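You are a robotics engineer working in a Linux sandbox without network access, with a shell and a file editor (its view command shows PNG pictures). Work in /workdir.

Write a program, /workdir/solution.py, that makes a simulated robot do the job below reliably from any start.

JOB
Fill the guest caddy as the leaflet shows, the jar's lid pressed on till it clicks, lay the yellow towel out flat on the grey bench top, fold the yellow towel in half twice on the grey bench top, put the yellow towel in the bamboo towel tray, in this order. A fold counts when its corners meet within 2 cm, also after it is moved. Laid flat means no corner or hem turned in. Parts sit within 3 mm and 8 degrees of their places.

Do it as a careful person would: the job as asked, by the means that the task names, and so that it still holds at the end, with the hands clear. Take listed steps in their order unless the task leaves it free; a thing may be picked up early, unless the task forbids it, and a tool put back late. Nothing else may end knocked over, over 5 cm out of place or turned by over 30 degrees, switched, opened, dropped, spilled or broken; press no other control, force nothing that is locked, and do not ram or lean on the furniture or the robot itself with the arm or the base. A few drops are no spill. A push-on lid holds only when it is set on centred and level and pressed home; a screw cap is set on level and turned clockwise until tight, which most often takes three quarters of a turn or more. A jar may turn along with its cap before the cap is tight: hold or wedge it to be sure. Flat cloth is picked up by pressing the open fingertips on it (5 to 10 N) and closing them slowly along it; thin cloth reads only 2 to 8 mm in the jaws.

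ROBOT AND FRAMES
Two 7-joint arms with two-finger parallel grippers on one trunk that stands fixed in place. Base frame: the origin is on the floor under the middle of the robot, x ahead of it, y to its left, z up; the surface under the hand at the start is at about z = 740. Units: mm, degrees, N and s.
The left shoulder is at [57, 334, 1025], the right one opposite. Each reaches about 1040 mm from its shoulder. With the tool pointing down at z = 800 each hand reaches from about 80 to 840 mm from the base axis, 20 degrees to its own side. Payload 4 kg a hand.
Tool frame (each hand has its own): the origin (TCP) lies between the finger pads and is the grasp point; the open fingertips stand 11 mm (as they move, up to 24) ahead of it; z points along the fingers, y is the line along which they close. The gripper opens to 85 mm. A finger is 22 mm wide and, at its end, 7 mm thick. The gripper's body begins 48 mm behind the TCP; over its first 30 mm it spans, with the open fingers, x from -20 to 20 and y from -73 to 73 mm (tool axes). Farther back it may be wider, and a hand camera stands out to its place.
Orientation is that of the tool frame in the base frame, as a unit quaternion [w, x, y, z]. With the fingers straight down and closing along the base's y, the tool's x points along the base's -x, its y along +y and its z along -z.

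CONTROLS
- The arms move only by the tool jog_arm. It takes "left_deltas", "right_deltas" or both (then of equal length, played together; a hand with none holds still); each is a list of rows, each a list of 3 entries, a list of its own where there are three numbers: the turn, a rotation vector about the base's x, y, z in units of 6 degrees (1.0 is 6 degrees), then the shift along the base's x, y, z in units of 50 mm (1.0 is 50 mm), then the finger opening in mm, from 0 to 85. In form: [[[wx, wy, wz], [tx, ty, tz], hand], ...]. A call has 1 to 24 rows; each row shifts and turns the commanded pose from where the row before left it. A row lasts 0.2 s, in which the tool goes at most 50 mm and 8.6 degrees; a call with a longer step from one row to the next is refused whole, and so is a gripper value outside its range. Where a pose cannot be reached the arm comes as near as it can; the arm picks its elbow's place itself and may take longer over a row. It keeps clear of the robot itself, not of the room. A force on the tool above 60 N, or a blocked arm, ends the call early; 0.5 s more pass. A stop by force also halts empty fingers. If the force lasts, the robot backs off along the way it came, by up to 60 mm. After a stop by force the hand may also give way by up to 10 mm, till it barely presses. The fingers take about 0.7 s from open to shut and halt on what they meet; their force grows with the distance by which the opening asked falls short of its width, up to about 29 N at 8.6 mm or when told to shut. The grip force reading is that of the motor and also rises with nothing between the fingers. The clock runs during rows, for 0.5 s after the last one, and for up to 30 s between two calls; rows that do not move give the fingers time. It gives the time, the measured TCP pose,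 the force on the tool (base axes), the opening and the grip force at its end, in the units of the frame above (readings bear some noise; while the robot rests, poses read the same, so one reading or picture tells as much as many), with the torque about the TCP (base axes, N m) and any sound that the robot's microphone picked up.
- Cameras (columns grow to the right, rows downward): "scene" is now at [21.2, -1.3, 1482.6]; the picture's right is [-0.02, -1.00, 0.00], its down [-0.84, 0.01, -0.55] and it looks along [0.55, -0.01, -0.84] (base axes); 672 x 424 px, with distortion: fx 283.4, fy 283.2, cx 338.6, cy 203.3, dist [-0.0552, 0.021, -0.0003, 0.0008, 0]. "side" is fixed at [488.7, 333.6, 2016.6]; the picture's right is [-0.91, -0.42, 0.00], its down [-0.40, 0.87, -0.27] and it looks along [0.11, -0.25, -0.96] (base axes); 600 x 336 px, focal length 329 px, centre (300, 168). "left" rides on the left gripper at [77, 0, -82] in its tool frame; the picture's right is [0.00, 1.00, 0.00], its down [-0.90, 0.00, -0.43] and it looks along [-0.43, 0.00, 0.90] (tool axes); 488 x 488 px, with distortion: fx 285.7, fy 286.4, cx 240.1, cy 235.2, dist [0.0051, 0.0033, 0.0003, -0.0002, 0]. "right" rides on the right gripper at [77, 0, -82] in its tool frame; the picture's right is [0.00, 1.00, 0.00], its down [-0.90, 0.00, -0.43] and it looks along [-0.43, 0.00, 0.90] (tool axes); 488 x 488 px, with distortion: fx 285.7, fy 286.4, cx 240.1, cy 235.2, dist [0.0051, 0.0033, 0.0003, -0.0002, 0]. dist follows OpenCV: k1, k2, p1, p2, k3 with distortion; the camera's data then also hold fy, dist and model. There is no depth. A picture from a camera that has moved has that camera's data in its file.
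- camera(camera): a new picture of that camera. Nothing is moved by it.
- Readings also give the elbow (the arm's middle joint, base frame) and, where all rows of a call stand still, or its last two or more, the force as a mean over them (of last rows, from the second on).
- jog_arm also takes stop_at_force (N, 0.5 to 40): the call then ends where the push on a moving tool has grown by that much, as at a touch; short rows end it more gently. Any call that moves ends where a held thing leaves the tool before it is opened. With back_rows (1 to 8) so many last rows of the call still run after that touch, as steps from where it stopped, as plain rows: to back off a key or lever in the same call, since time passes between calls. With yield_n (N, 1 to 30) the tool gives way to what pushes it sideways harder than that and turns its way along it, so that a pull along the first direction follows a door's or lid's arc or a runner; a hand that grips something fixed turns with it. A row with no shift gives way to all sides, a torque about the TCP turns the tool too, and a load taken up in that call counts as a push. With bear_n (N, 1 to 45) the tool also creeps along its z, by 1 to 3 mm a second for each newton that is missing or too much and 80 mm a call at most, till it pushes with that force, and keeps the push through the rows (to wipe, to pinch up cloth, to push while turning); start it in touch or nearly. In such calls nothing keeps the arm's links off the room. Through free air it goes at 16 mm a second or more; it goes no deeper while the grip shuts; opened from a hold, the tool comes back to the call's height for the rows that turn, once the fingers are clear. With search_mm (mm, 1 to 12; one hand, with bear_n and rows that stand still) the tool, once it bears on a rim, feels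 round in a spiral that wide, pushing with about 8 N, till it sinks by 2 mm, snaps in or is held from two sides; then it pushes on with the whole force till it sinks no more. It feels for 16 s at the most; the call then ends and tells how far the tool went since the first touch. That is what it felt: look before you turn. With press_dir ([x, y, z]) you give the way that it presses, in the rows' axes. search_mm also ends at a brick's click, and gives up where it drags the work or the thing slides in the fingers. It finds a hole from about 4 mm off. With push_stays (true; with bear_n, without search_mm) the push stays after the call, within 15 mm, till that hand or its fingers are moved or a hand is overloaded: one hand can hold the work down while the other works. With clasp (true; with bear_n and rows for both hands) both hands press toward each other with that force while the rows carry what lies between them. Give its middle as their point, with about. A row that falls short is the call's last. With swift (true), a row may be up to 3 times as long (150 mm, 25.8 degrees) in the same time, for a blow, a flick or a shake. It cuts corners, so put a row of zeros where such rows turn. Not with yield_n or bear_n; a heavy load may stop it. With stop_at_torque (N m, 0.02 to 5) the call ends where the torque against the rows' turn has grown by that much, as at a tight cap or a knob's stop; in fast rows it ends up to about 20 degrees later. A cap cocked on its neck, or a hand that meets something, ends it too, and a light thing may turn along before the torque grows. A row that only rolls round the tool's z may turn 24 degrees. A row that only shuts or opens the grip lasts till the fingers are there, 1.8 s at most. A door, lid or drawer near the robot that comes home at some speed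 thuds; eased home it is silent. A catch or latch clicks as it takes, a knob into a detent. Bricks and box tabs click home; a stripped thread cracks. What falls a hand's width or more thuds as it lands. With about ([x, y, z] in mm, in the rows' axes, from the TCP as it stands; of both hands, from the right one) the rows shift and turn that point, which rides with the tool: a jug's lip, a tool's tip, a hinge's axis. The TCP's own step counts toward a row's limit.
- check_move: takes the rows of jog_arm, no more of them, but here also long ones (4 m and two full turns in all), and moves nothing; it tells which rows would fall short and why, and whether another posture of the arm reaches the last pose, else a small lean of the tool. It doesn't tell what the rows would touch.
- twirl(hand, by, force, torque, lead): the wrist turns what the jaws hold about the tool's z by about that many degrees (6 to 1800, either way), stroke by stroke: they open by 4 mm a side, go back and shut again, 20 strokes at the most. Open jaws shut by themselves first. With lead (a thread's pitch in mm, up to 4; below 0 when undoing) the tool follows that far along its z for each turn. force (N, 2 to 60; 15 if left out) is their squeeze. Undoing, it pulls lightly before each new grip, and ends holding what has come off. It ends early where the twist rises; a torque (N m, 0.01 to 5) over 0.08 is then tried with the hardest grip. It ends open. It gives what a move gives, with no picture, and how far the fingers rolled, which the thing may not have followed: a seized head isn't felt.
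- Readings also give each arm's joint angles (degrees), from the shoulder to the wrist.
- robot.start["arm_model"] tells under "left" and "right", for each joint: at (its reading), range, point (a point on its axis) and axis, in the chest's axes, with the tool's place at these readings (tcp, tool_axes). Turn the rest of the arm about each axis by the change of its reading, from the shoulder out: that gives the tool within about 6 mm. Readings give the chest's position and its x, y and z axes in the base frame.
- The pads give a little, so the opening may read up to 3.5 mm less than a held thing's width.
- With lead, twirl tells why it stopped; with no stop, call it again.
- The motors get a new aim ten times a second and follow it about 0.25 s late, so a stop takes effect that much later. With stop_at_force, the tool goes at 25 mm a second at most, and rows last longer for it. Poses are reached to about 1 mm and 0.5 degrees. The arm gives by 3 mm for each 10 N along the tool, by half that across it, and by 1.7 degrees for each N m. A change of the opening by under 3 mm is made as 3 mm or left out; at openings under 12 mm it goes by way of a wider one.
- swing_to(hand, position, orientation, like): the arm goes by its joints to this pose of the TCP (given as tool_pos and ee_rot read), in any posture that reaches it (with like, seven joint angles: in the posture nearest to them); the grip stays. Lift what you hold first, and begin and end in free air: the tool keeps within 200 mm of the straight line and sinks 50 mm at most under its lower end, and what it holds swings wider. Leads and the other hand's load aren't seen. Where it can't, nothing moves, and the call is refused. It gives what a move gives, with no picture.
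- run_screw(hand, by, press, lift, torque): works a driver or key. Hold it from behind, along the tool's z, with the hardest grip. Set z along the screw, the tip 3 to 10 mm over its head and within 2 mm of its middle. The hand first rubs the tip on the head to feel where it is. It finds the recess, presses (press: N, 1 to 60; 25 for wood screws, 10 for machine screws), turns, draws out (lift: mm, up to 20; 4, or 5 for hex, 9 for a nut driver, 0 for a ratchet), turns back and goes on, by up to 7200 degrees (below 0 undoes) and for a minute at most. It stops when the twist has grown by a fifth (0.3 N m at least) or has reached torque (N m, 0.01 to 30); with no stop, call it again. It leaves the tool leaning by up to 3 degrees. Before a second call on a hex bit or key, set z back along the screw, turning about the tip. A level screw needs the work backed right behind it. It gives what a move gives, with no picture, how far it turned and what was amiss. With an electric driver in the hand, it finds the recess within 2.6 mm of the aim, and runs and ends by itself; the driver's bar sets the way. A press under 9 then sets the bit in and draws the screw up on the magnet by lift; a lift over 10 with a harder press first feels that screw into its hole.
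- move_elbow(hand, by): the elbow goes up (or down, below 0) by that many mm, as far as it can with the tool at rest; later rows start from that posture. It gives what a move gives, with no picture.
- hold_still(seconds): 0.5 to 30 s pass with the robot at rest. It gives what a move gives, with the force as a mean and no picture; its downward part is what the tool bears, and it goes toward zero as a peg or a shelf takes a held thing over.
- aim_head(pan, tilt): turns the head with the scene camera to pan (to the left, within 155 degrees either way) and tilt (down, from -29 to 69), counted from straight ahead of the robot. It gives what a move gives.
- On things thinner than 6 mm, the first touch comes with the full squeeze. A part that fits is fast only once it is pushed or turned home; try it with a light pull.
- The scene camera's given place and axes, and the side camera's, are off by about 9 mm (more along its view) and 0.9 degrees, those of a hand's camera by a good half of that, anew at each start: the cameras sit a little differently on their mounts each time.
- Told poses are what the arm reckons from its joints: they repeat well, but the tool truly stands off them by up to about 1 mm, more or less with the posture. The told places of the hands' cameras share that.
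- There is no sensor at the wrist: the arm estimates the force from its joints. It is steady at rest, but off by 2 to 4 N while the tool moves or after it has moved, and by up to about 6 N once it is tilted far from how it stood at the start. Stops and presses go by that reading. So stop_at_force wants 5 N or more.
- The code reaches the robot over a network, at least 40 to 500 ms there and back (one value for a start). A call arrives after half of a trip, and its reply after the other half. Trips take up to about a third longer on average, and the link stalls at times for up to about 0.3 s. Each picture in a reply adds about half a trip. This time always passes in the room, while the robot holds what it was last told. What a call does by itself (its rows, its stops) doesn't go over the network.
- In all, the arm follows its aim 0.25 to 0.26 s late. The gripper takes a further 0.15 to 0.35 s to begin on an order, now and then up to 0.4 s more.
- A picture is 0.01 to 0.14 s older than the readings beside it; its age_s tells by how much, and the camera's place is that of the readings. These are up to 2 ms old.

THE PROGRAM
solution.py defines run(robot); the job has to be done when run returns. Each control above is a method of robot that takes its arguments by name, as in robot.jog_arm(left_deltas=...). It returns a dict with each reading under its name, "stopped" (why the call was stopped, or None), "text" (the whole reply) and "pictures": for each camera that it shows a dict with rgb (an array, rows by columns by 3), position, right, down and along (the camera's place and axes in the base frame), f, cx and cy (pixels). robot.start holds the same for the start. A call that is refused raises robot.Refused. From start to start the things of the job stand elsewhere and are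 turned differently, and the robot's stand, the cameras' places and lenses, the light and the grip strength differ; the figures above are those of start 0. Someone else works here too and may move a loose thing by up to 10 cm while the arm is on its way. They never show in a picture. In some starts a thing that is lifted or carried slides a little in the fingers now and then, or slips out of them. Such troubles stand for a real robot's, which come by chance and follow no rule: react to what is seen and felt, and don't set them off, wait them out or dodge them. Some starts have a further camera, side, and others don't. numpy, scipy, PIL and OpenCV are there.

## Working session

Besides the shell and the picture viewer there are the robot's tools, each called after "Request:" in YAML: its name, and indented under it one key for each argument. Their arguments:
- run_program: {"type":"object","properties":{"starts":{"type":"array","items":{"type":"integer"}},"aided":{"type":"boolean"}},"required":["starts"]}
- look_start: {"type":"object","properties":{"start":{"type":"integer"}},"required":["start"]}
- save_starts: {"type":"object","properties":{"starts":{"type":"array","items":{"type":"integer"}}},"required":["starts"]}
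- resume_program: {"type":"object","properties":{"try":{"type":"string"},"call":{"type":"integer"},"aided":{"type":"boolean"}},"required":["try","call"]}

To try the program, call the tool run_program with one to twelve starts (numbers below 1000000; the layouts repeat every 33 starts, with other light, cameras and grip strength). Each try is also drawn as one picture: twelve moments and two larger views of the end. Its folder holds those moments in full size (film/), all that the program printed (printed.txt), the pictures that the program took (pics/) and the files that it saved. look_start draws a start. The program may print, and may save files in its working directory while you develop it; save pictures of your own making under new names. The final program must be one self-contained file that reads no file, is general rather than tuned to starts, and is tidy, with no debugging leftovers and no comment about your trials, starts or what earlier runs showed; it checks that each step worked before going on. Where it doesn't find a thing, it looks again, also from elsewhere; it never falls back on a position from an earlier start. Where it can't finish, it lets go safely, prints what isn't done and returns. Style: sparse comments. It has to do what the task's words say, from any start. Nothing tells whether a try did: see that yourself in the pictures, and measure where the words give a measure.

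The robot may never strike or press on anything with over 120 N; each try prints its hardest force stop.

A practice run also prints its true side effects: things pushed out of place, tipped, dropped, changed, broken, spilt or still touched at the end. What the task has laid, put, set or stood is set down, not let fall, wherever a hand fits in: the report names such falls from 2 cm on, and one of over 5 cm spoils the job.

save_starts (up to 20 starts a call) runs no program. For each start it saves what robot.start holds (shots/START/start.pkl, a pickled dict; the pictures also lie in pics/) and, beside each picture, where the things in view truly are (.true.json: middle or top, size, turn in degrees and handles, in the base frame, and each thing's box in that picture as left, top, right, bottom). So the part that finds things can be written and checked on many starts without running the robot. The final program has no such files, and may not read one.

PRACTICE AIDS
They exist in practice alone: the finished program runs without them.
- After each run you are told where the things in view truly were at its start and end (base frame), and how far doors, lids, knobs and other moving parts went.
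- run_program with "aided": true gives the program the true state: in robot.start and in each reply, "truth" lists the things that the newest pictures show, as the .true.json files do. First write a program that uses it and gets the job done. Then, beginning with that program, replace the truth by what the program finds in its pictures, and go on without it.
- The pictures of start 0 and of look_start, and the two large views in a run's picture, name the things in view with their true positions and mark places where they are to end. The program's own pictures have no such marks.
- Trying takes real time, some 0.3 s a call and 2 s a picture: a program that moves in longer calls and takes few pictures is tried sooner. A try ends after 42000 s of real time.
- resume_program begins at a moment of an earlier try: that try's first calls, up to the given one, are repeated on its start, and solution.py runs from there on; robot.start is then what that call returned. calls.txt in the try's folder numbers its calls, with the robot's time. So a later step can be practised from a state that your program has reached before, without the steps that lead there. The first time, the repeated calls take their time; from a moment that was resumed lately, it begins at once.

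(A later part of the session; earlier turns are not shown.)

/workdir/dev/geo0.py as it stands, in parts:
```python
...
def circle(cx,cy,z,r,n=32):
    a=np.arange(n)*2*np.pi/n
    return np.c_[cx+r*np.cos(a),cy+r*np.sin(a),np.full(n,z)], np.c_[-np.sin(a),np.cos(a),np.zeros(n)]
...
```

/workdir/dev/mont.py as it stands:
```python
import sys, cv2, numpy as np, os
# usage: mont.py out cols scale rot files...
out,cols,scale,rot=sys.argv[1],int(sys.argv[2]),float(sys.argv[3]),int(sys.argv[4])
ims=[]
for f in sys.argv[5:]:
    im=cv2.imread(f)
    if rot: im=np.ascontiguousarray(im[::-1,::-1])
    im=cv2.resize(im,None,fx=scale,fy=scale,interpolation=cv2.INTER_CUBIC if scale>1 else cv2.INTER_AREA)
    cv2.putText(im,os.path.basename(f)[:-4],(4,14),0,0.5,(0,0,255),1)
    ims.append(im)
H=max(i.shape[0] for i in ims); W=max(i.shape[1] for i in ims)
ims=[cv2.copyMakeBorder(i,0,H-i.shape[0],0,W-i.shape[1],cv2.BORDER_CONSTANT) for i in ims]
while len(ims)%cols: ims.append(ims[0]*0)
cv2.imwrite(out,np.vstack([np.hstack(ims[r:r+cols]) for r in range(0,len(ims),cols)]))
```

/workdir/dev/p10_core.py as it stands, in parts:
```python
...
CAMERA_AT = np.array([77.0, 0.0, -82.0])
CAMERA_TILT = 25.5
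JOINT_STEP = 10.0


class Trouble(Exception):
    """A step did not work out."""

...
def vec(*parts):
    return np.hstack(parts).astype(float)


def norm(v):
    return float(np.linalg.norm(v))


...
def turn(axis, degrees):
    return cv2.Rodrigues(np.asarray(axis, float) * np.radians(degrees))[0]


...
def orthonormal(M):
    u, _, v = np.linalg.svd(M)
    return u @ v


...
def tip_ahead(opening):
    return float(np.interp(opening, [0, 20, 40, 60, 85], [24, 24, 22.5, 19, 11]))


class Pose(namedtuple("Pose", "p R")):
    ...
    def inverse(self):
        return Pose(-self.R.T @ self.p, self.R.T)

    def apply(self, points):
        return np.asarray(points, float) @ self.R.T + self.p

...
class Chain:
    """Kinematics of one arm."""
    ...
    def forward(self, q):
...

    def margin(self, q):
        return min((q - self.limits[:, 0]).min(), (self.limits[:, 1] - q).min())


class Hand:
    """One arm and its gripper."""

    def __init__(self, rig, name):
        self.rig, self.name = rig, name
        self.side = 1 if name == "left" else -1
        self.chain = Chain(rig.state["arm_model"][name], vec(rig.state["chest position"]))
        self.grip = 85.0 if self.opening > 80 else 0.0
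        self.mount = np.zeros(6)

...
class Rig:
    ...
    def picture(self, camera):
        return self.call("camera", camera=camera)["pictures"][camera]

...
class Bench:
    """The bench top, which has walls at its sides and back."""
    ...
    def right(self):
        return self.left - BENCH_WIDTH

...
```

```bash
cd /workdir; head -48 runs/007_start0/printed.txt | cut -c1-260; head -14 runs/007_start1/printed.txt | cut -c1-200; head -1 runs/007_start*/printed.txt
```

```text
wall clock 1798570569.4114125
#1 jog_a t=2.4 w=5  l [ 340.3  230.  1000.6] j[-36   6 -60 112   6  65  84] F[-0.3  1.  -0.7] o85.0  
#2 jog_a t=3.8 w=8  r [ 536.2 -131.7 1189.6] j[  8  27 -26  48   8 100 122] F[ 0.7 -1.2 -1.1] o85.0  
#3 camera right ('[[625, 11, 743], [557, -100, 752], [550, -215, 747], [670, 14, 776]]', 0.25, 804.0)
#4 camera scene ('[[625, 11, 743], [557, -100, 752], [550, -215, 747], [670, 14, 776]]', 0.25, 804.0)
#5 jog_a t=7.1 w=17  r [ 561.9 -196.4  864.4] j[13 39 -3 86  2 55 42] F[ 1.5 -1.   0.4] o36.4  
#6 jog_a t=8.4 w=22  r [ 561.  -196.3  772.2] j[13 47 -3 91  3 43 41] F[ 0.6 -2.7  0.8] o36.4  
#7 jog_a t=20.4 w=137 {'bear_n': 7, 'press_dir': [0, 0, -1]} r [ 562.2 -196.3  767.3] j[13 47 -3 91  3 42 41] F[-0.6 -3.4  7.1] o4.9  
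#8 jog_a t=25.2 w=190  r [ 334.5 -438.2 1274.9] j[-10  -9   8  74   2 102 110] F[ 0.9  0.6 -0.5] o4.5  
#9 hold_ t=26.8 w=205 {'seconds': 1} l [ 340.6  230.  1000.6] j[-36   6 -60 112   6  65  84] F[-1.  -0.5 -0.8] o85.0 r [ 334.6 -438.1 1274.9] j[-10  -9   8  74   2 102 109] F[ 0.8  0.6 -0.5] o4.5  
#10 jog_a t=32.5 w=264  r [338.7  88.6 799.6] j[ 45  44 -18  93  18  46  19] F[ 0.9 -1.2  0.4] o4.5  {'right hand out of reach, approached as far as the arm can': 'row 22 (row 22: the arm would meet the other arm; short by 26.0 mm and 0.0 degrees)'}
#11 jog_a t=33.7 w=275  r [338.4  88.7 798.5] j[ 45  44 -18  93  18  46  19] F[ 0.8 -1.   0.5] o36.4  
#12 jog_a t=34.9 w=284  r [338.8  87.7 889.3] j[ 43  37 -21  88  15  58  22] F[-0.1 -0.4  0. ] o36.4  
#13 jog_a t=37.8 w=293  r [ 378.7 -139.6 1190. ] j[  0  12 -36  70   2 101 115] F[ 1.3 -2.  -1.4] o85.0  
#14 camera right ('[[357, -346, 743], [390, -258, 752], [324, 88, 791], [286, -50, 743]]', 0.49, 791.0)
#15 camera scene ('[[357, -346, 743], [390, -258, 752], [324, 88, 791], [286, -50, 743]]', 0.49, 791.0)
#16 jog_a t=40.7 w=304  r [ 355.5 -324.   863.5] j[-13  18 -16 126   8  39  85] F[ 0.7 -2.   0.8] o35.7  
#17 jog_a t=42.9 w=310  l [325.6  66.1 861.7] j[ 15  30 -41 114  28  45  13] F[-1.9  0.3 -1.7] o36.4  
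#18 jog_a t=44.1 w=316  l [325.4  66.2 774.1] j[ 23  40 -30 119  38  31   4] F[-0.3  0.1  0. ] o36.4 r [ 356.9 -324.1  774.2] j[ -7  32 -10 132  16  20  78] F[ 0.2 -0.8  1.4] o35.7  
#19 jog_a t=52.0 w=445 {'bear_n': 7, 'press_dir': [0, 0, -1]} l [325.5  64.9 774. ] j[ 24  39 -29 120  38  30   4] F[-0.2 -1.1  7.8] o3.8 r [ 356.8 -324.2  767.3] j[ -6  33  -9 132  16  17  77] F[-0.3 -1.4  6.6] o1.8  
#20 jog_a t=54.8 w=481  l [ 510.2   30.8 1050.9] j[ 15  38 -41  59  24  91  41] F[-1.  -0.6 -1.5] o3.5 r [ 509.6 -390.6 1051.4] j[-20  22 -18  80   7  80  91] F[ 0.5 -2.  -1.2] o0.0  
#21 camera scene ('[[403, -134, 743], [482, -79, 752], [510, 38, 1058], [460, 52, 782]]', 0.26, 1058.0)
#22 jog_a t=57.5 w=511 {'stop_at_force': 5} l [ 510.5   60.4 1053.8] j[  9  36 -44  64  24  88  43] F[-0.3 -1.4 -0.6] o3.5 r [ 509.8 -418.9 1054.3] j[-23  22 -18  79   7  80  95] F[ 1.1 -2.2 -0.3] o0.0  
#23 hold_ t=58.6 w=520 {'seconds': 0.5} l [ 510.5   60.4 1053.6] j[  9  36 -44  64  24  88  43] F[-0.8 -0.7 -0.3] o3.5 r [ 509.8 -418.8 1054.3] j[-23  22 -18  79   7  80  95] F[ 1.1 -2.1 -0.3] o0.0  
span 479.1661503864269
#24 jog_a t=59.4 w=528  l [ 510.3   54.1 1084.1] j[ 12  36 -43  57  24  95  43] F[-0.5  0.4 -1.2] o3.5 r [ 510.2 -414.7 1084.4] j[-23  21 -18  74   6  85  96] F[ 2.9 -1.9 -0.6] o0.0  
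#25 camera scene ('[[442, -107, 743], [504, -33, 750], [510, 61, 1091], [438, 78, 820]]', 0.22, 1091.0)
#26 jog_a t=61.4 w=553 {'swift': True} l [ 510.2   54.3 1084.5] j[ 14  35 -39  57  21  94  45] F[-1.3 -0.8 -1.1] o3.5 r [ 509.8 -414.6 1084.1] j[-23  21 -18  74   6  85  96] F[ 1.3 -1.   0.7] o0.0  
#27 camera scene ('[[473, -56, 743], [549, 11, 749], [509, 61, 1092], [458, 97, 817]]', 0.15, 1092.0)
#28 jog_a t=64.1 w=582 {'swift': True} l [ 509.    53.6 1083.4] j[ 14  35 -39  57  21  94  44] F[-1.6  0.2 -2. ] o3.5 r [ 509.9 -414.2 1084.2] j[-23  21 -18  74   6  86  96] F[ 0.1 -2.2  0.6] o0.0  
#29 camera scene ('[[473, -54, 743], [546, 24, 748], [509, 61, 1091], [425, 81, 822]]', 0.14, 1091.0)
#30 jog_a t=65.2 w=595  l [ 560.4   53.2 1036. ] j[ 14  42 -37  53  24  91  48] F[-0.5  1.  -0.9] o3.5 r [ 560.3 -413.  1034.1] j[-19  29 -17  71   8  81  93] F[ 1.2 -1.6  0.4] o0.0  
#31 hold_ t=66.8 w=610 {'seconds': 1} l [ 560.5   53.6 1035.2] j[ 14  42 -37  53  24  91  48] F[-0.3  0.7 -0.7] o3.5 r [ 559.9 -413.1 1034.1] j[-19  29 -17  72   8  81  93] F[ 1.4 -1.9 -0.1] o0.0  
#32 jog_a t=70.6 w=653  l [280.5  53.7 780.1] j[ 32  36 -27 123  35  28   5] F[ 0.2 -1.   2.2] o3.5 r [ 285.1 -415.3  779. ] j[-31  32 -13 132  14  29  96] F[ 2.7 -2.4  0.6] o0.0  
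#33 jog_a t=72.0 w=669  l [280.3  53.7 780.4] j[ 32  36 -27 123  35  28   5] F[ 0.5  0.  -0.3] o36.4 r [ 285.2 -415.5  779.3] j[-31  32 -13 132  14  29  96] F[ 2.  -2.7  0.4] o36.0  
#34 jog_a t=73.1 w=679  l [280.3  53.  870.6] j[ 22  26 -38 118  23  43  15] F[-0.3  0.9 -2.1] o36.4 r [ 285.1 -414.9  869.1] j[-36  18 -19 127   7  48 102] F[ 1.  -0.5 -1.5] o36.0  
#35 jog_a t=75.3 w=691  l [340.7 231.5 999.9] j[-24   4 -46 113   3  64  87] F[-1.3  0.  -0.2] o36.4  
#36 jog_a t=78.1 w=698  r [ 409.5 -180.  1190.7] j[-10  14 -42  67   5 102 120] F[ 1.1 -1.9 -0.5] o85.0  
#37 camera right ('[[443, -55, 743], [517, 21, 749], [221, 70, 755], [416, 113, 744]]', 0.31, 808.0)
#38 camera scene ('[[443, -55, 743], [517, 21, 749], [221, 70, 755], [416, 113, 744]]', 0.31, 808.0)
#39 jog_a t=81.2 w=710  r [442.8 -32.6 862.6] j[ 24  37 -22  93  17  53  39] F[ 1.2 -1.4  1.3] o36.4  
   ELBOW? left predicted [  9.  51. -50.  82.  40.  66. 114.] step 6.6
#40 jog_a t=83.3 w=719  l [466.5  80.1 897.3] j[ -2  41 -53  94  35  60 106] F[-11.6  39.2  26.9] o33.9  {'left hand out of reach, approached as far as the arm can': 'row 8 (row 8: the arm would meet the other arm; short by 20.0 mm and 5.0 degrees)'}
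   ELBOW? left predicted [ 11.  58. -46.  86.  47.  56. 109.] step 3.4
   ELBOW? right predicted [ 26.  45. -18.  98.  20.  40.  36.] step 2.5
#41 jog_a t=84.1 w=722  l [469.5  67.2 886.6] j[  1  43 -52  92  36  61 105] F[-3.3 21.9  5.1] o36.4 r [444.9 -43.9 852.5] j[ 20  37 -23  96  16  49  40] F[  2.1 -22.   -5.6] o36.4  {'left hand out of reach, approached as far as the arm can': 'row 1 (row 1: th
#42 jog_a t=86.5 w=730 {'bear_n': 7, 'press_dir': [0, 0, -1]} l [468.6  67.8 877.7] j[  2  44 -51  93  37  60 104] F[-3.9 18.9 -1.3] o0.0 r [446.  -41.6 840.1] j[ 20  38 -23  97  16  46  40] F[  2.3 -20.8   1.6] o0.0  
   ELBOW? right predicted [-21.  -0. -26.  80.  -0. 101. 130.] step 9.4
wall clock 1798570570.1860044
#1 jog_a t=2.4 w=5  l [ 339.8  229.4 1000.2] j[ -7   3 -27 113   2  64  88] F[ 0.2  0.7 -0.6] o85.2  
#2 jog_a t=4.2 w=9  r [ 535.3 -131.9 1190.5] j[  6  27 -30  48  10 100 121] F[-0.2  0.4 -0.2] o85.2  
#3 camera right ('[[634, 0, 743], [542, -96, 749], [490, -200, 747], [690, -43, 762]]', 0.26, 800.0)
#4 camera scene ('[[634, 0, 743], [542, -96, 749], [490, -200, 747], [690, -43, 762]]', 0.26, 800.0)
#5 jog_a t=8.2 w=20  r [ 509.  -186.8  862.9] j[16 33 -2 97  2 49 16] F[ 0.8 -0.2  0.2] o36.0  
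#6 jog_a t=9.4 w=24  r [ 508.  -187.2  772.6] j[ 16  43  -2 101   2  36  16] F[0.8 0.  1.2] o36.0  
#7 jog_a t=12.3 w=47 {'bear_n': 7, 'press_dir': [0, 0, -1]} r [ 508.5 -187.1  767.2] j[ 16  43  -2 101   2  36  16] F[-0.9 -0.7  7.8] o0.0  
#8 jog_a t=16.8 w=65  r [ 333.7 -438.1 1275.1] j[-10  -9   9  74   2 102 110] F[-0.3  0.   1.1] o0.0  
#9 hold_ t=18.4 w=70 {'seconds': 1} l [ 340.3  229.7 1000.1] j[ -7   3 -27 113   2  64  89] F[ 0.2 -0.2 -0.3] o85.2 r [ 333.6 -438.2 1275.1] j[-10  -9   9  74   2 102 110] F[-0.3  0.   1. ] o0.0  
#10 jog_a t=23.4 w=85  r [339.4  88.  798.7] j[ 45  44 -18  93  18  46  19] F[ 0.7 -0.5  0. ] o0.0  {'right hand out of reach, approached as far as the arm can': 'row 22 (row 22: the arm would meet th
#11 jog_a t=24.8 w=89  r [339.6  88.  799.2] j[ 45  44 -18  93  18  46  19] F[0.6 0.2 0.3] o36.0  
#12 jog_a t=26.4 w=93  r [340.2  88.  890.3] j[ 40  38 -27  88  19  59  18] F[ 0.2 -0.1  1.3] o36.0  
#13 jog_a t=29.4 w=101  r [ 378.5 -141.  1189.4] j[ -7  13 -45  70   4 101 113] F[1.  0.7 0.4] o84.9  
==> runs/007_start0/printed.txt <==
wall clock 1798570569.4114125

==> runs/007_start1/printed.txt <==
wall clock 1798570570.1860044

==> runs/007_start2/printed.txt <==
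wall clock 1798570570.3339484
```

View /workdir/runs/007_start0/film.png

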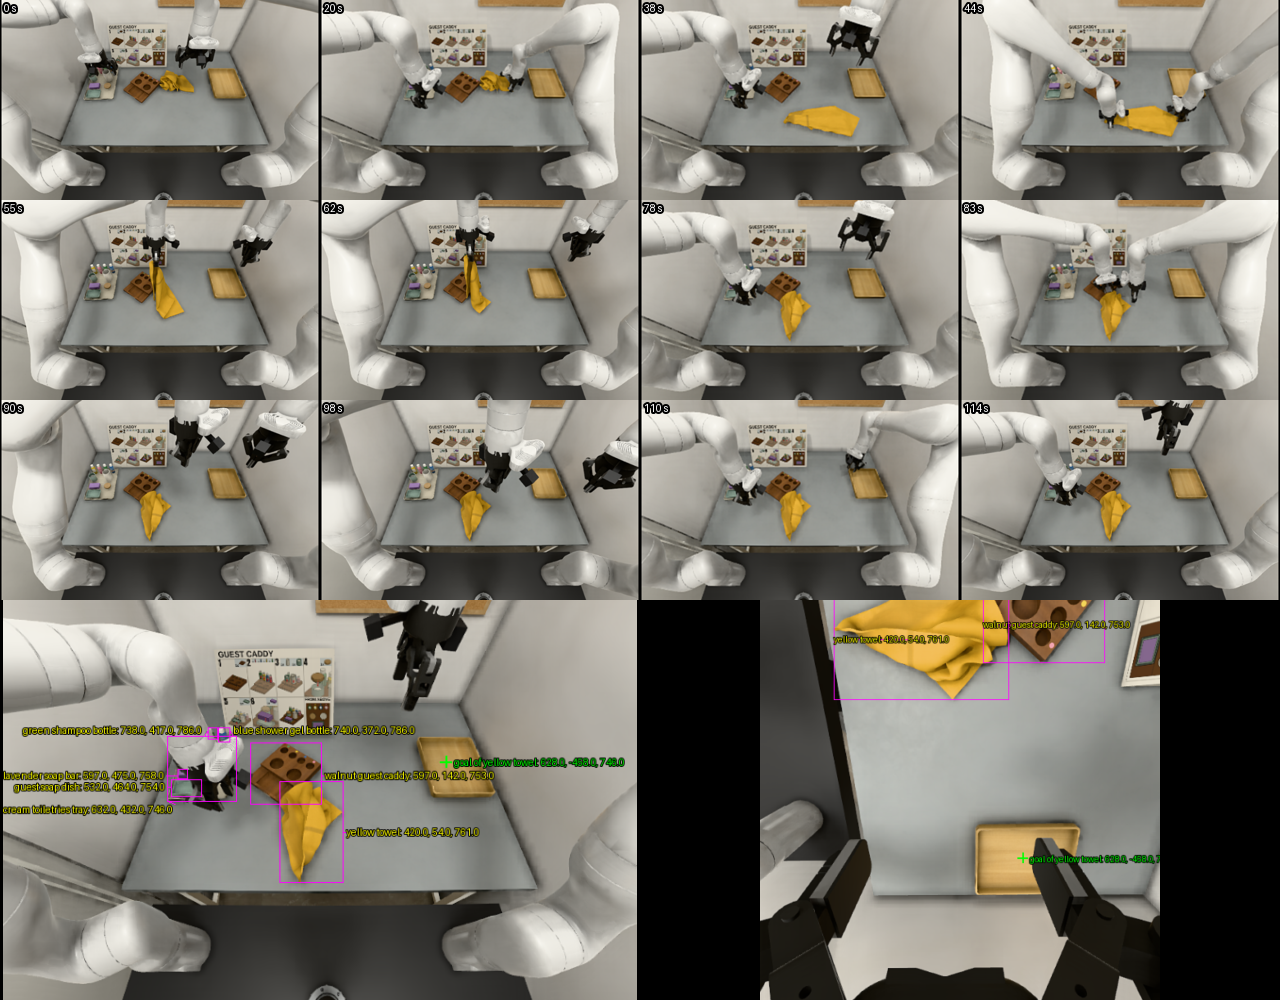

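```bash
cd /workdir; ls runs/007_start1/film runs/007_start2/film; cat > dev/ov.py <<'E'
import sys,json,cv2,numpy as np
sys.path.insert(0,'/workdir/dev')
def load(f):
    im=cv2.imread(f); j=json.load(open(f[:-4]+'.json')); return im,j
def ortho(f,x0,x1,y0,y1,z=743,s=1.0):
    im,j=load(f); xs=np.arange(x1,x0,-1/s); ys=np.arange(y1,y0,-1/s)
    P=np.stack(np.meshgrid(xs,ys,indexing='ij')+[np.full((len(xs),len(ys)),z)],-1) if False else np.dstack([*np.meshgrid(xs,ys,indexing='ij'),np.full((len(xs),len(ys)),z)])
    d=(P-np.array(j['position']))@np.array([j['right'],j['down'],j['along']]).T
    u=d[...,0]/d[...,2]; v=d[...,1]/d[...,2]; k=j.get('dist',[0]*5); r=u*u+v*v; g=1+k[0]*r+k[1]*r*r
    return cv2.remap(im,(j['f']*u*g+j['cx']).astype('f'),(j.get('fy',j['f'])*v*g+j['cy']).astype('f'),cv2.INTER_CUBIC)
E
python3 - <<'E'
import sys; sys.path.insert(0,'/workdir/dev')
from ov import *
import glob
out=[]
for f,p,yaw in (('runs/007_start0/pics/003_right.png',(562,-196),0),('runs/007_start1/pics/003_right.png',(508.5,-187),0),('runs/007_start2/pics/003_right.png',(666,-255),0)):
    im=ortho(f,p[0]-100,p[0]+200,p[1]-100,p[1]+250,s=1.5); cv2.circle(im,(375,300),4,(0,0,255),-1); out.append(im)
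cv2.imwrite('v/a.png',np.hstack(out))
E
cat runs/007_start1/pics/003_right.json | head -c 600
```

```text
runs/007_start1/film:
00_0s.png
01_4s.png
02_12s.png
03_12s.png
04_18s.png
05_23s.png
06_29s.png
07_30s.png
08_36s.png
09_36s.png
10_43s.png
11_46s.png

runs/007_start2/film:
00_0s.png
01_0s.png
02_5s.png
03_5s.png
04_5s.png
05_5s.png
06_17s.png
07_17s.png
08_17s.png
09_17s.png
10_18s.png
11_18s.png
{"position": [461.4, -102.3, 1269.3], "right": [0.4833, 0.8643, 0.1392], "down": [0.748, -0.4903, 0.4475], "along": [0.455, -0.112, -0.8834], "f": 285.7, "cx": 240.1, "cy": 235.2, "fy": 286.4, "dist": [0.0051, 0.0033, 0.0003, -0.0002, 0], "model": "radial", "age_s": 0.027}
```

View /workdir/v/a.png

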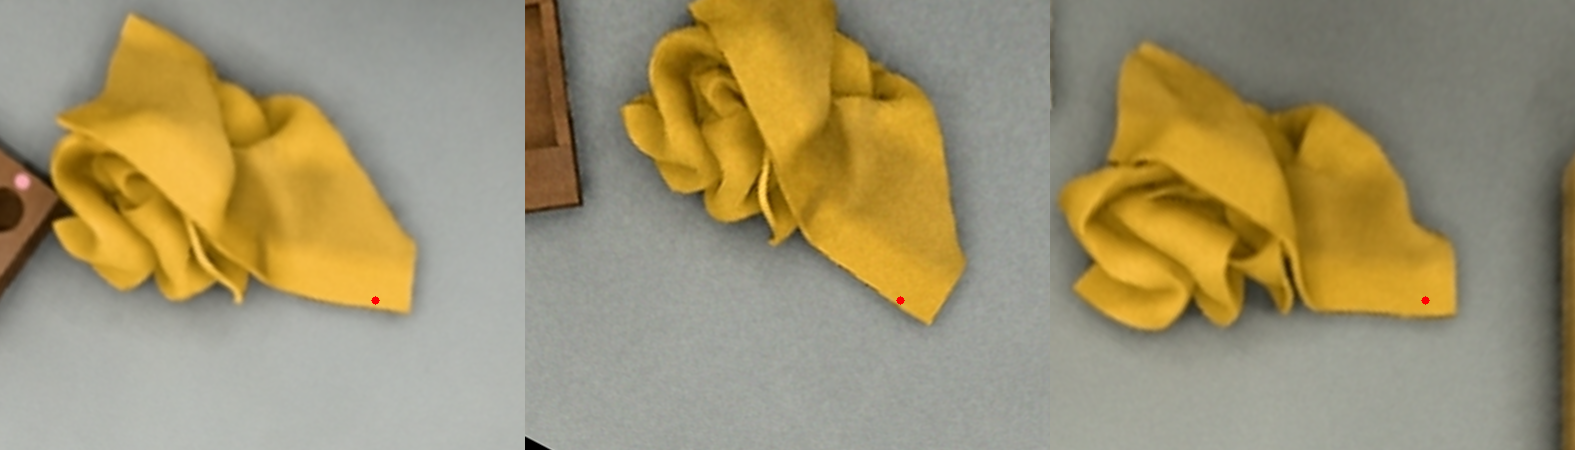

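```bash
cd /workdir; python3 - <<'E'
import sys; sys.path.insert(0,'/workdir/dev')
from ov import *
import glob
print(sorted(glob.glob('runs/007_start0/pics/*right.png')))
f=sorted(glob.glob('runs/007_start0/pics/*right.png'))[2]
im=ortho(f,200,520,-420,160,s=2)
for p in [(356.8,-324.2),(325.5,65),(357,-346),(390,-258),(286,-50)]: cv2.circle(im,(int((160-p[1])*2),int((520-p[0])*2)),4,(0,0,255),-1)
cv2.imwrite('v/a.png',im)
E
```

```text
['runs/007_start0/pics/000_right.png', 'runs/007_start0/pics/003_right.png', 'runs/007_start0/pics/018_right.png', 'runs/007_start0/pics/045_right.png', 'runs/007_start0/pics/069_right.png']
```

View /workdir/v/a.png

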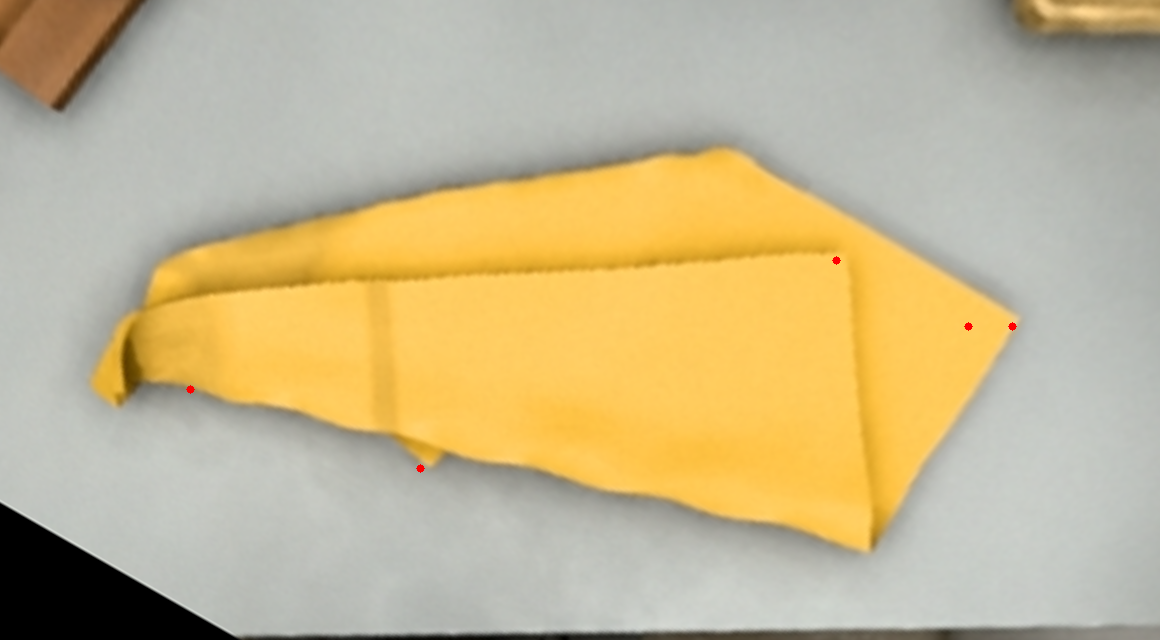

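```bash
cd /workdir; cat dev/geo0.py; cat dev/t2.py; ls shots/0/pics shots/1/pics
```

```text
import numpy as np, cv2, json, glob
from scipy.optimize import least_squares
np.set_printoptions(precision=2, suppress=True, linewidth=200)
def load(f):
    d=json.load(open(f[:-4]+'.json')); d['rgb']=cv2.imread(f)[:,:,::-1].copy(); return d
def pose(d,cal):
    R=np.array([d['right'],d['down'],d['along']],float).T
    u,_,v=np.linalg.svd(R); R=u@v
    return np.array(d['position'])+R@cal[:3], R@cv2.Rodrigues(np.radians(cal[3:6]))[0]
def proj(d,cal,P):
    p,R=pose(d,cal); c=(np.atleast_2d(P)-p)@R
    x,y=c[:,0]/c[:,2],c[:,1]/c[:,2]; k1,k2,p1,p2,k3=d.get('dist',[0]*5); r=x*x+y*y; g=1+k1*r+k2*r*r+k3*r**3
    s=1+(cal[6] if len(cal)>6 else 0)
    return np.c_[s*d['f']*(x*g+2*p1*x*y+p2*(r+2*x*x))+d['cx'], s*d.get('fy',d['f'])*(y*g+p1*(r+2*y*y)+2*p2*x*y)+d['cy']]
def ortho(d,cal,c,yaw,z,w,h,s):
    u,v=np.meshgrid(np.arange(-w,w,1/s),np.arange(h,-h,-1/s)); a=np.radians(yaw)
    P=np.c_[c[0]+np.cos(a)*u.ravel()-np.sin(a)*v.ravel(),c[1]+np.sin(a)*u.ravel()+np.cos(a)*v.ravel(),np.full(u.size,z)]
    q=proj(d,cal,P).astype(np.float32).reshape(*u.shape,2)
    return cv2.remap(d['rgb'],q,None,cv2.INTER_CUBIC)
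def circle(cx,cy,z,r,n=32):
    a=np.arange(n)*2*np.pi/n
    return np.c_[cx+r*np.cos(a),cy+r*np.sin(a),np.full(n,z)], np.c_[-np.sin(a),np.cos(a),np.zeros(n)]
def line(a,b,n):
    a=np.array(a,float);b=np.array(b,float); t=(np.arange(n)+.5)/n
    return a+t[:,None]*(b-a), np.tile((b-a)/np.linalg.norm(b-a),(n,1))
def edges(d,cal,P,T,rng):
    q=proj(d,cal,P); t=proj(d,cal,P+T*0.5)-q; t/=np.linalg.norm(t,axis=1)[:,None]; n=np.c_[t[:,1],-t[:,0]]
    s=np.arange(-rng-1,rng+1.01,0.25)
    img=d.setdefault('fl',d['rgb'].astype(np.float32))
    pr=0
    for k in (-1,0,1):
        pts=(q[:,None]+s[None,:,None]*n[:,None]+k*t[:,None]).astype(np.float32)
        pr=pr+cv2.remap(img,pts,None,cv2.INTER_CUBIC)/3
    g=np.linalg.norm(pr[:,4:]-pr[:,:-4],axis=2); ss=s[2:-2]
    i=np.argmax(g[:,1:-1],axis=1)+1; r=np.arange(len(i))
    a,b,c=g[r,i-1],g[r,i],g[r,i+1]; off=np.clip(0.5*(a-c)/np.minimum(a-2*b+c,-1e-6),-1,1)
    dark=pr.mean(2).min(1)
    ok=(b>=a)&(b>=c)&(b>4)&(q.min(1)>5)&(q.max(1)<483)&(dark>8)
    return q+n*(ss[i]+off*.25)[:,None],n,ok
from geo0 import *
D=[load(f'../runs/004_start0/pics/{n}_left.png') for n in '005 009 012 016 020 023 027'.split()]
names='x y yaw sp ydot rdot yh rh xb1 xb2 yb rb1 rb2 w ytop ystep zlow xr yr ybot'.split()
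x0=dict(x=595,y=142,yaw=-127,sp=40,ydot=92,rdot=4.5,yh=70,rh=15,xb1=-40,xb2=40,yb=10,rb1=25,rb2=26,w=85,ytop=100,ystep=-26,zlow=754,xr=47,yr=-90,ybot=-100)
def model(v):
    m=dict(zip(names,v)); C=[]
    for k in (-1.5,-.5,.5,1.5):
        C+=[circle(k*m['sp'],m['ydot'],766,m['rdot'],12),circle(k*m['sp'],m['yh'],766,m['rh'],24)]
    C+=[circle(m['xb1'],m['yb'],766,m['rb1']),circle(m['xb2'],m['yb'],766,m['rb2'])]
    w=m['w'];z=m['zlow']
    C+=[line([-w,m['ytop'],766],[w,m['ytop'],766],16),line([-w,m['ystep'],766],[w,m['ystep'],766],16),line([-w,m['ybot'],z],[w,m['ybot'],z],16),line([-40,m['yr'],z],[40,m['yr'],z],12)]
    for s in (-1,1):
        C+=[line([s*w,-25,766],[s*w,98,766],12),line([s*w,-98,z],[s*w,-35,z],8),line([s*m['xr'],-86,z],[s*m['xr'],-38,z],8)]
    P=np.vstack([c[0] for c in C]);T=np.vstack([c[1] for c in C]); a=np.radians(m['yaw'])
    R=np.array([[np.cos(a),-np.sin(a),0],[np.sin(a),np.cos(a),0],[0,0,1]])
    return P@R.T+[m['x'],m['y'],0],T@R.T
for nc in (6,7):
  x=np.r_[np.load('cal0.npy'),np.zeros(nc-6),[x0[n] for n in names]]
  for rng in (5,4,3,2,2):
    P,T=model(x[nc:]); E=[edges(d,x[:nc],P,T,rng) for d in D]
    def res(x):
        P,_=model(x[nc:])
        return np.concatenate([((proj(d,x[:nc],P)-q)*n).sum(1)[ok] for d,(q,n,ok) in zip(D,E)]+[[10*(x[nc+names.index('ytop')]+x[nc+names.index('ybot')])]])
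    s=least_squares(res,x,loss='cauchy',f_scale=0.5); x=s.x
  print(x[:nc],np.median(np.abs(s.fun)),{n:round(float(v),2) for n,v in zip(names,x[nc:])})
  if nc==6:
    np.save('cal1.npy',x[:6]); xx=x.copy()
    for d,(q,n,ok) in zip(D,E):
        def r1(v):
            P,_=model(np.r_[v,x[nc+3:]]); return ((proj(d,x[:nc],P)-q)*n).sum(1)[ok]
        s1=least_squares(r1,x[nc:nc+3],loss='cauchy',f_scale=.5); print('   view',s1.x,np.median(np.abs(s1.fun)))
x=xx
im=cv2.resize(D[6]['rgb'],None,fx=3,fy=3,interpolation=cv2.INTER_CUBIC)
for q in proj(D[6],x[:6],model(x[6:])[0]): cv2.circle(im,tuple(np.round((q+.5)*3-.5).astype(int)),2,(0,255,255),-1)
cv2.imwrite('../v/a.png',im[::-1,::-1,::-1][450:1400])
shots/0/pics:
000_left.json
000_left.png
000_left.true.json
000_right.json
000_right.png
000_right.true.json
000_scene.json
000_scene.png
000_scene.true.json
000_side.json
000_side.png
000_side.true.json

shots/1/pics:
000_left.json
000_left.png
000_left.true.json
000_right.json
000_right.png
000_right.true.json
000_scene.json
000_scene.png
000_scene.true.json
000_side.json
000_side.png
000_side.true.json
```

```bash
cd /workdir; python3 dev/mont.py v/a.png 6 0.4 0 $(for i in 0 1 2 3 4 5 6 7 8 9 10 11 12 13 14 15 16 17 18 19 20 21 22 23 24 25 26 27 28 29; do ls shots/$i/pics/*scene.png; done)
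```

```text
(no output)
```

View /workdir/v/a.png

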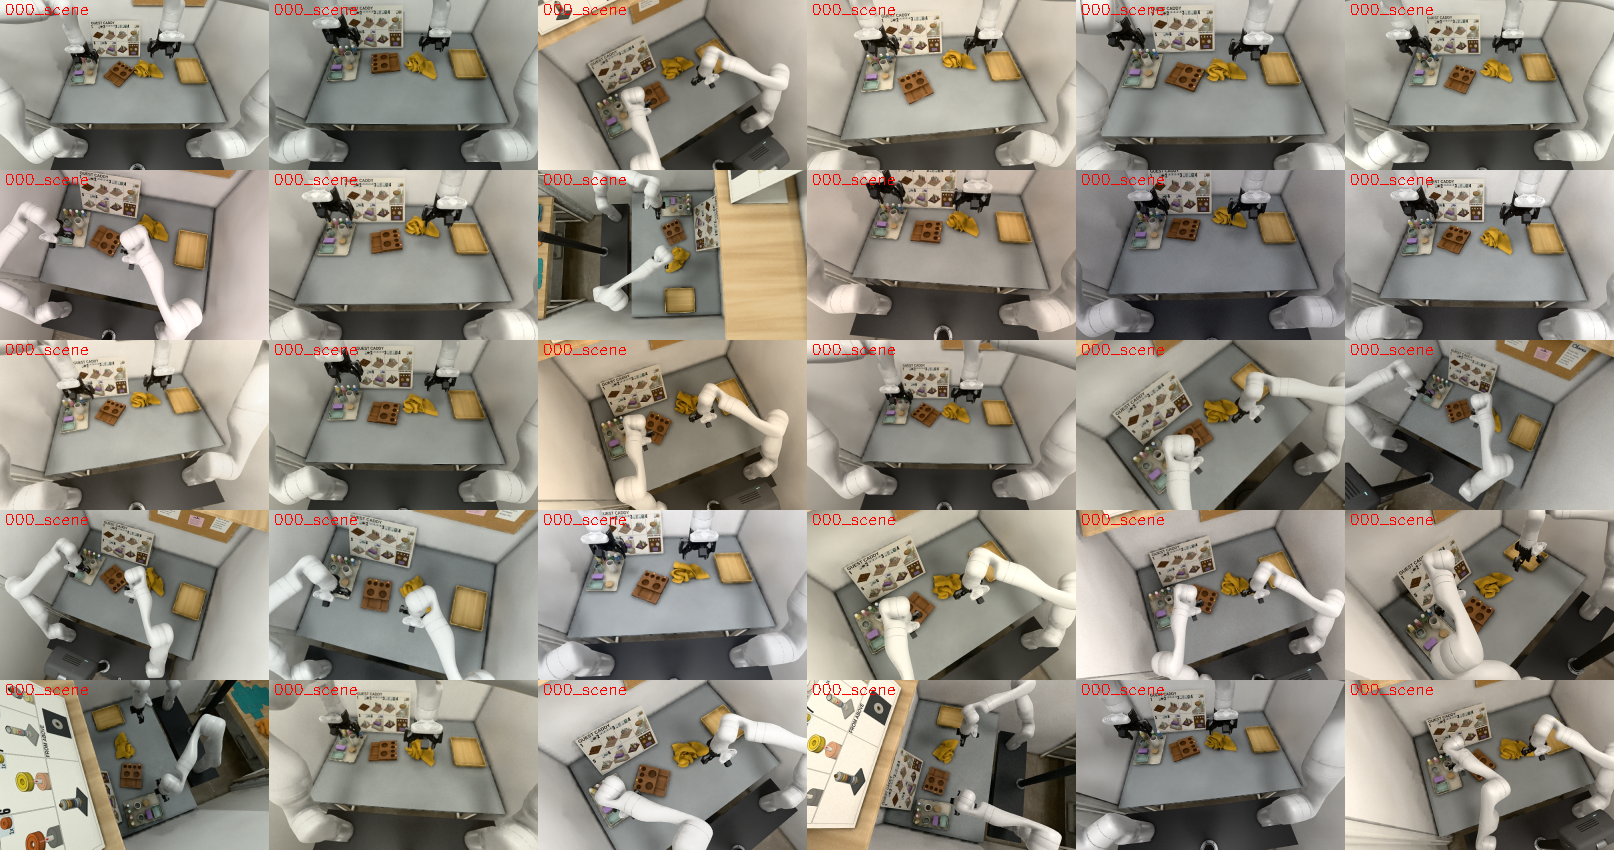

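```bash
cd /workdir; python3 - <<'E'
s=open('dev/p10_core.py').read()
# body model and arm-to-arm clearance
s=s.replace('''    def margin(self, q):
        return min((q - self.limits[:, 0]).min(), (self.limits[:, 1] - q).min())
''','''    def margin(self, q):
        return min((q - self.limits[:, 0]).min(), (self.limits[:, 1] - q).min())

    def body(self, q):
        """Balls (x, y, z, radius) that stand for the arm and its gripper."""
        pose, points, _ = self.forward(q)
        links = np.vstack([np.linspace(self.shoulder, points[3], 7)[:-1], np.linspace(points[3], points[5], 6)])
        return np.vstack([np.c_[links, np.full(12, 48.0)], np.c_[pose.apply(TOOL_BALLS[:, :3]), TOOL_BALLS[:, 3]]])


def apart(a, b):
    return float((np.linalg.norm(a[:, None, :3] - b[:, :3], axis=2) - a[:, 3:] - b[:, 3]).min())
''')
s=s.replace("JOINT_STEP = 10.0\n","""JOINT_STEP = 10.0
TOOL_BALLS = np.array([[0, 0, -260, 48], [0, 0, -210, 46], [0, 0, -165, 46], [0, 0, -120, 42], [0, 30, -70, 36],
                       [0, -30, -70, 36], [0, 22, -20, 22], [0, -22, -20, 22], [0, 14, 10, 15], [0, -14, 10, 15],
                       [82, 0, -93, 32], [52, 24, -180, 28], [52, -24, -180, 28]], float)
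""")
open('dev/p10_core.py','w').write(s)
E
cat > dev/p20_vision.py <<'E'


# ---------------------------------------------------------------- pictures

def block(x, y, z):
    return np.array(list(itertools.product(x, y, z)), float)


def gripper_blocks(opening):
    """Corners of convex parts that enclose the gripper, in the tool frame."""
    half, tip = opening / 2, tip_ahead(opening)
    parts = [block((-21, 21), (-45, 45), (-80, -46)), block((-38, 38), (-45, 45), (-150, -80))]
    for s in (-1, 1):
        knuckle = block((-20, 20), (s * half, s * (half + 27)), (tip - 52, tip - 40))
        parts.append(np.vstack([block((-11, 11), (s * half, s * (half + 8)), (tip,)),
                                block((-11, 11), (s * half, s * (half + 14)), (tip - 40,))]))
        parts.append(np.vstack([knuckle, block((-20, 20), (s * 10, s * (62 + half / 4)), (-80,))]))
    return parts


class View:
    """A picture and the geometry of its camera."""

    def __init__(self, picture, hand=None):
        self.rgb = picture["rgb"].astype(np.float32)
        self.told = Pose(vec(picture["position"]),
                         orthonormal(np.array([picture["right"], picture["down"], picture["along"]]).T))
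        self.focal = vec(picture["f"], picture.get("fy", picture["f"]))
        self.centre = vec(picture["cx"], picture["cy"])
        self.dist = vec(picture.get("dist", np.zeros(5)))
        self.hand = hand
        self.free = np.ones(self.rgb.shape[:2], np.uint8)
        if hand:
            self.tool = hand.pose
            for part in gripper_blocks(hand.opening):
                self.hide(self.tool.apply(part), 14)

    def camera(self, mount=None):
        if self.hand is None:
            return self.told
        mount = self.hand.mount if mount is None else mount
        return self.told @ Pose(mount[:3], turn(mount[3:], 1))

    def project(self, points, mount=None):
        eye = self.camera(mount)
        local = (np.asarray(points, float) - eye.p) @ eye.R
        x, y = np.moveaxis(np.clip(local[..., :2] / np.maximum(local[..., 2:], 5), -2.5, 2.5), -1, 0)
        k1, k2, p1, p2, _ = self.dist
        r = x * x + y * y
        gain = 1 + k1 * r + k2 * r * r
        bent = [x * gain + 2 * p1 * x * y + p2 * (r + 2 * x * x), y * gain + p1 * (r + 2 * y * y) + 2 * p2 * x * y]
        return np.stack(bent, -1) * self.focal + self.centre

    def locate(self, pixels, z):
        """Where the rays through the pixels meet a level plane."""
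        eye = self.camera()
        flat = cv2.undistortPoints((np.reshape(pixels, (-1, 1, 2)) - self.centre) / self.focal, np.eye(3), self.dist)
        rays = np.c_[flat[:, 0], np.ones(len(flat))] @ eye.R.T
        return eye.p + rays * ((z - eye.p[2]) / np.minimum(rays[:, 2:], -1e-3))

    def hide(self, points, margin=2):
        hull = cv2.convexHull(self.project(points).round().astype(np.int32))
        cv2.fillPoly(self.free, [hull], 0)
        cv2.polylines(self.free, [hull], True, 0, margin)

    def read(self, image, pixels, how=cv2.INTER_LINEAR):
        pixels = np.asarray(pixels, np.float32)
        return cv2.remap(image, pixels.reshape(len(pixels), -1, 2), None, how).reshape(pixels.shape[:-1] + image.shape[2:])

    def shows(self, pixels):
        inside = ((pixels > 3) & (pixels < np.array(self.free.shape[::-1]) - 4)).all(-1)
        return inside & (self.read(self.free, pixels, cv2.INTER_NEAREST) > 0)

    def grey(self, bench):
        """The colour in which this picture shows the bench top."""
        grid = Grid(bench.front + 30, bench.front + 580, bench.right + 30, bench.left - 30, 10)
        pixels = self.project(grid.points(bench.z))
        colours = self.read(self.rgb, pixels)[self.shows(pixels)]
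        dull = colours[(np.ptp(colours, axis=1) < 0.25 * colours.max(1)) & (colours.max(1) > 50)]
        return np.median(dull if len(dull) > 20 else self.rgb.reshape(-1, 3), axis=0) + 1

    def plan(self, grid, z):
        """The picture laid out on a level plane, and where it is valid."""
        pixels = self.project(grid.points(z))
        return self.read(self.rgb, pixels), self.shows(pixels)


class Grid:
    """Cells of a plan view; rows run along x and columns along y."""

    def __init__(self, x0, x1, y0, y1, cell):
        self.origin, self.cell = vec(x0, y0), cell
        self.shape = int((x1 - x0) / cell) + 1, int((y1 - y0) / cell) + 1

    def place(self, cells):
        return self.origin + np.asarray(cells, float) * self.cell

    def points(self, z):
        return np.dstack([self.place(np.dstack(np.indices(self.shape))), np.full(self.shape, z)])
E
cat > dev/off.py <<'E'
# offline helpers: load the parts of the program and saved pictures
import sys,json,glob,os,pickle,re
for part in sorted(glob.glob('/workdir/dev/p[1-8]0_*.py')): exec(compile(open(part).read(),part,'exec'))
np.set_printoptions(precision=2, suppress=True, linewidth=200)
CAM_R=np.array([[0,1,0],[-np.cos(np.radians(25.5)),0,-np.sin(np.radians(25.5))],[-np.sin(np.radians(25.5)),0,np.cos(np.radians(25.5))]]).T
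class FakeHand:
    def __init__(s,opening=85,mount=None): s.opening=opening; s.mount=np.zeros(6) if mount is None else mount
def load(f):
    d=json.load(open(f[:-4]+'.json')); d['rgb']=cv2.imread(f)[:,:,::-1].copy(); return d
def view(f,opening=85,hand=None):
    d=load(f)
    if not f.endswith(('left.png','right.png')): return View(d)
    h=hand or FakeHand(opening); h.opening=opening
    h.pose=Pose(vec(d['position']),orthonormal(np.array([d['right'],d['down'],d['along']]).T))@Pose(CAMERA_AT,CAM_R).inverse()
    return View(d,h)
def truth(i):
    T={}
    for f in glob.glob(f'/workdir/shots/{i%33}/pics/*.true.json'):
        for t in json.load(open(f))['things']: T[t['name']]=t
    return T
def bench_of(i):
    b=truth(i)['grey bench top']['top']; return Bench(b[0]-390,b[1]+570,740.0)
def save(f,im): cv2.imwrite(f,np.clip(im,0,255).astype(np.uint8)[...,::-1] if im.ndim==3 else np.clip(im,0,255).astype(np.uint8))
def sheet(ims,cols):
    H=max(i.shape[0] for i in ims); W=max(i.shape[1] for i in ims)
    ims=[cv2.copyMakeBorder(np.ascontiguousarray(i),0,H-i.shape[0]+2,0,W-i.shape[1]+2,cv2.BORDER_CONSTANT) for i in ims]
    while len(ims)%cols: ims.append(ims[0]*0)
    return np.vstack([np.hstack(ims[r:r+cols]) for r in range(0,len(ims),cols)])
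E
cat > /tmp/a.py <<'E'
exec(open('/workdir/dev/off.py').read())
s=pickle.load(open('shots/0/start.pkl','rb'))
L,R=[Chain(s['arm_model'][h],vec(s['chest position'])) for h in ('left','right')]
print(apart(L.body(vec(-36,6,-60,112,6,65,84)),R.body(vec(45,44,-18,93,18,46,19))), apart(L.body(vec(27,39,-29,81,20,65,62)),R.body(vec(24,56,-14,52,12,73,18))),apart(L.body(vec(-2,41,-53,94,35,60,106)),R.body(vec(24,37,-22,93,17,53,39))))
for f in sorted(glob.glob('runs/004_start0/pics/*left.png')): g=view(f).grey(bench_of(0)); print(f,g,g/g[1])
ims=[]
for f,o in (('runs/007_start0/pics/003_right.png',85),('runs/007_start1/pics/003_right.png',85),(sorted(glob.glob('runs/004_start0/pics/*left.png'))[-1],0),(sorted(glob.glob('runs/005_start0/pics/*right.png'))[2],4)):
    v=view(f,o); im=v.rgb.copy(); im[v.free==0,0]+=80; ims.append(im)
save('v/a.png',sheet(ims,4))
E
python3 /tmp/a.py
```

```text
-8.714628307489406 1.4705990500080617 -32.8708376534049
runs/004_start0/pics/000_left.png [177.24 181.04 171.97] [0.98 1.   0.95]
runs/004_start0/pics/005_left.png [161.34 163.59 154.38] [0.99 1.   0.94]
runs/004_start0/pics/009_left.png [148.55 151.02 143.5 ] [0.98 1.   0.95]
runs/004_start0/pics/012_left.png [157.76 160.56 153.09] [0.98 1.   0.95]
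runs/004_start0/pics/016_left.png [170.74 173.02 165.17] [0.99 1.   0.95]
runs/004_start0/pics/020_left.png [176.25 179.12 170.78] [0.98 1.   0.95]
runs/004_start0/pics/023_left.png [157.   159.81 152.  ] [0.98 1.   0.95]
runs/004_start0/pics/027_left.png [165.95 167.38 158.17] [0.99 1.   0.94]
runs/004_start0/pics/037_left.png [179.66 184.26 168.34] [0.98 1.   0.91]
runs/004_start0/pics/040_left.png [154.16 157.49 145.  ] [0.98 1.   0.92]
runs/004_start0/pics/044_left.png [171.26 170.22 156.88] [1.01 1.   0.92]
runs/004_start0/pics/047_left.png [172.22 171.03 157.78] [1.01 1.   0.92]
runs/004_start0/pics/052_left.png [145.37 150.18 139.21] [0.97 1.   0.93]
runs/004_start0/pics/055_left.png [149.85 152.15 136.09] [0.98 1.   0.89]
runs/004_start0/pics/060_left.png [150.69 147.17 137.98] [1.02 1.   0.94]
runs/004_start0/pics/066_left.png [183.42 187.94 180.06] [0.98 1.   0.96]
runs/004_start0/pics/074_left.png [170.9  174.91 167.91] [0.98 1.   0.96]
runs/004_start0/pics/081_left.png [200.11 205.12 196.89] [0.98 1.   0.96]
runs/004_start0/pics/088_left.png [198.82 203.58 195.82] [0.98 1.   0.96]
runs/004_start0/pics/095_left.png [175.9  179.96 172.75] [0.98 1.   0.96]
```

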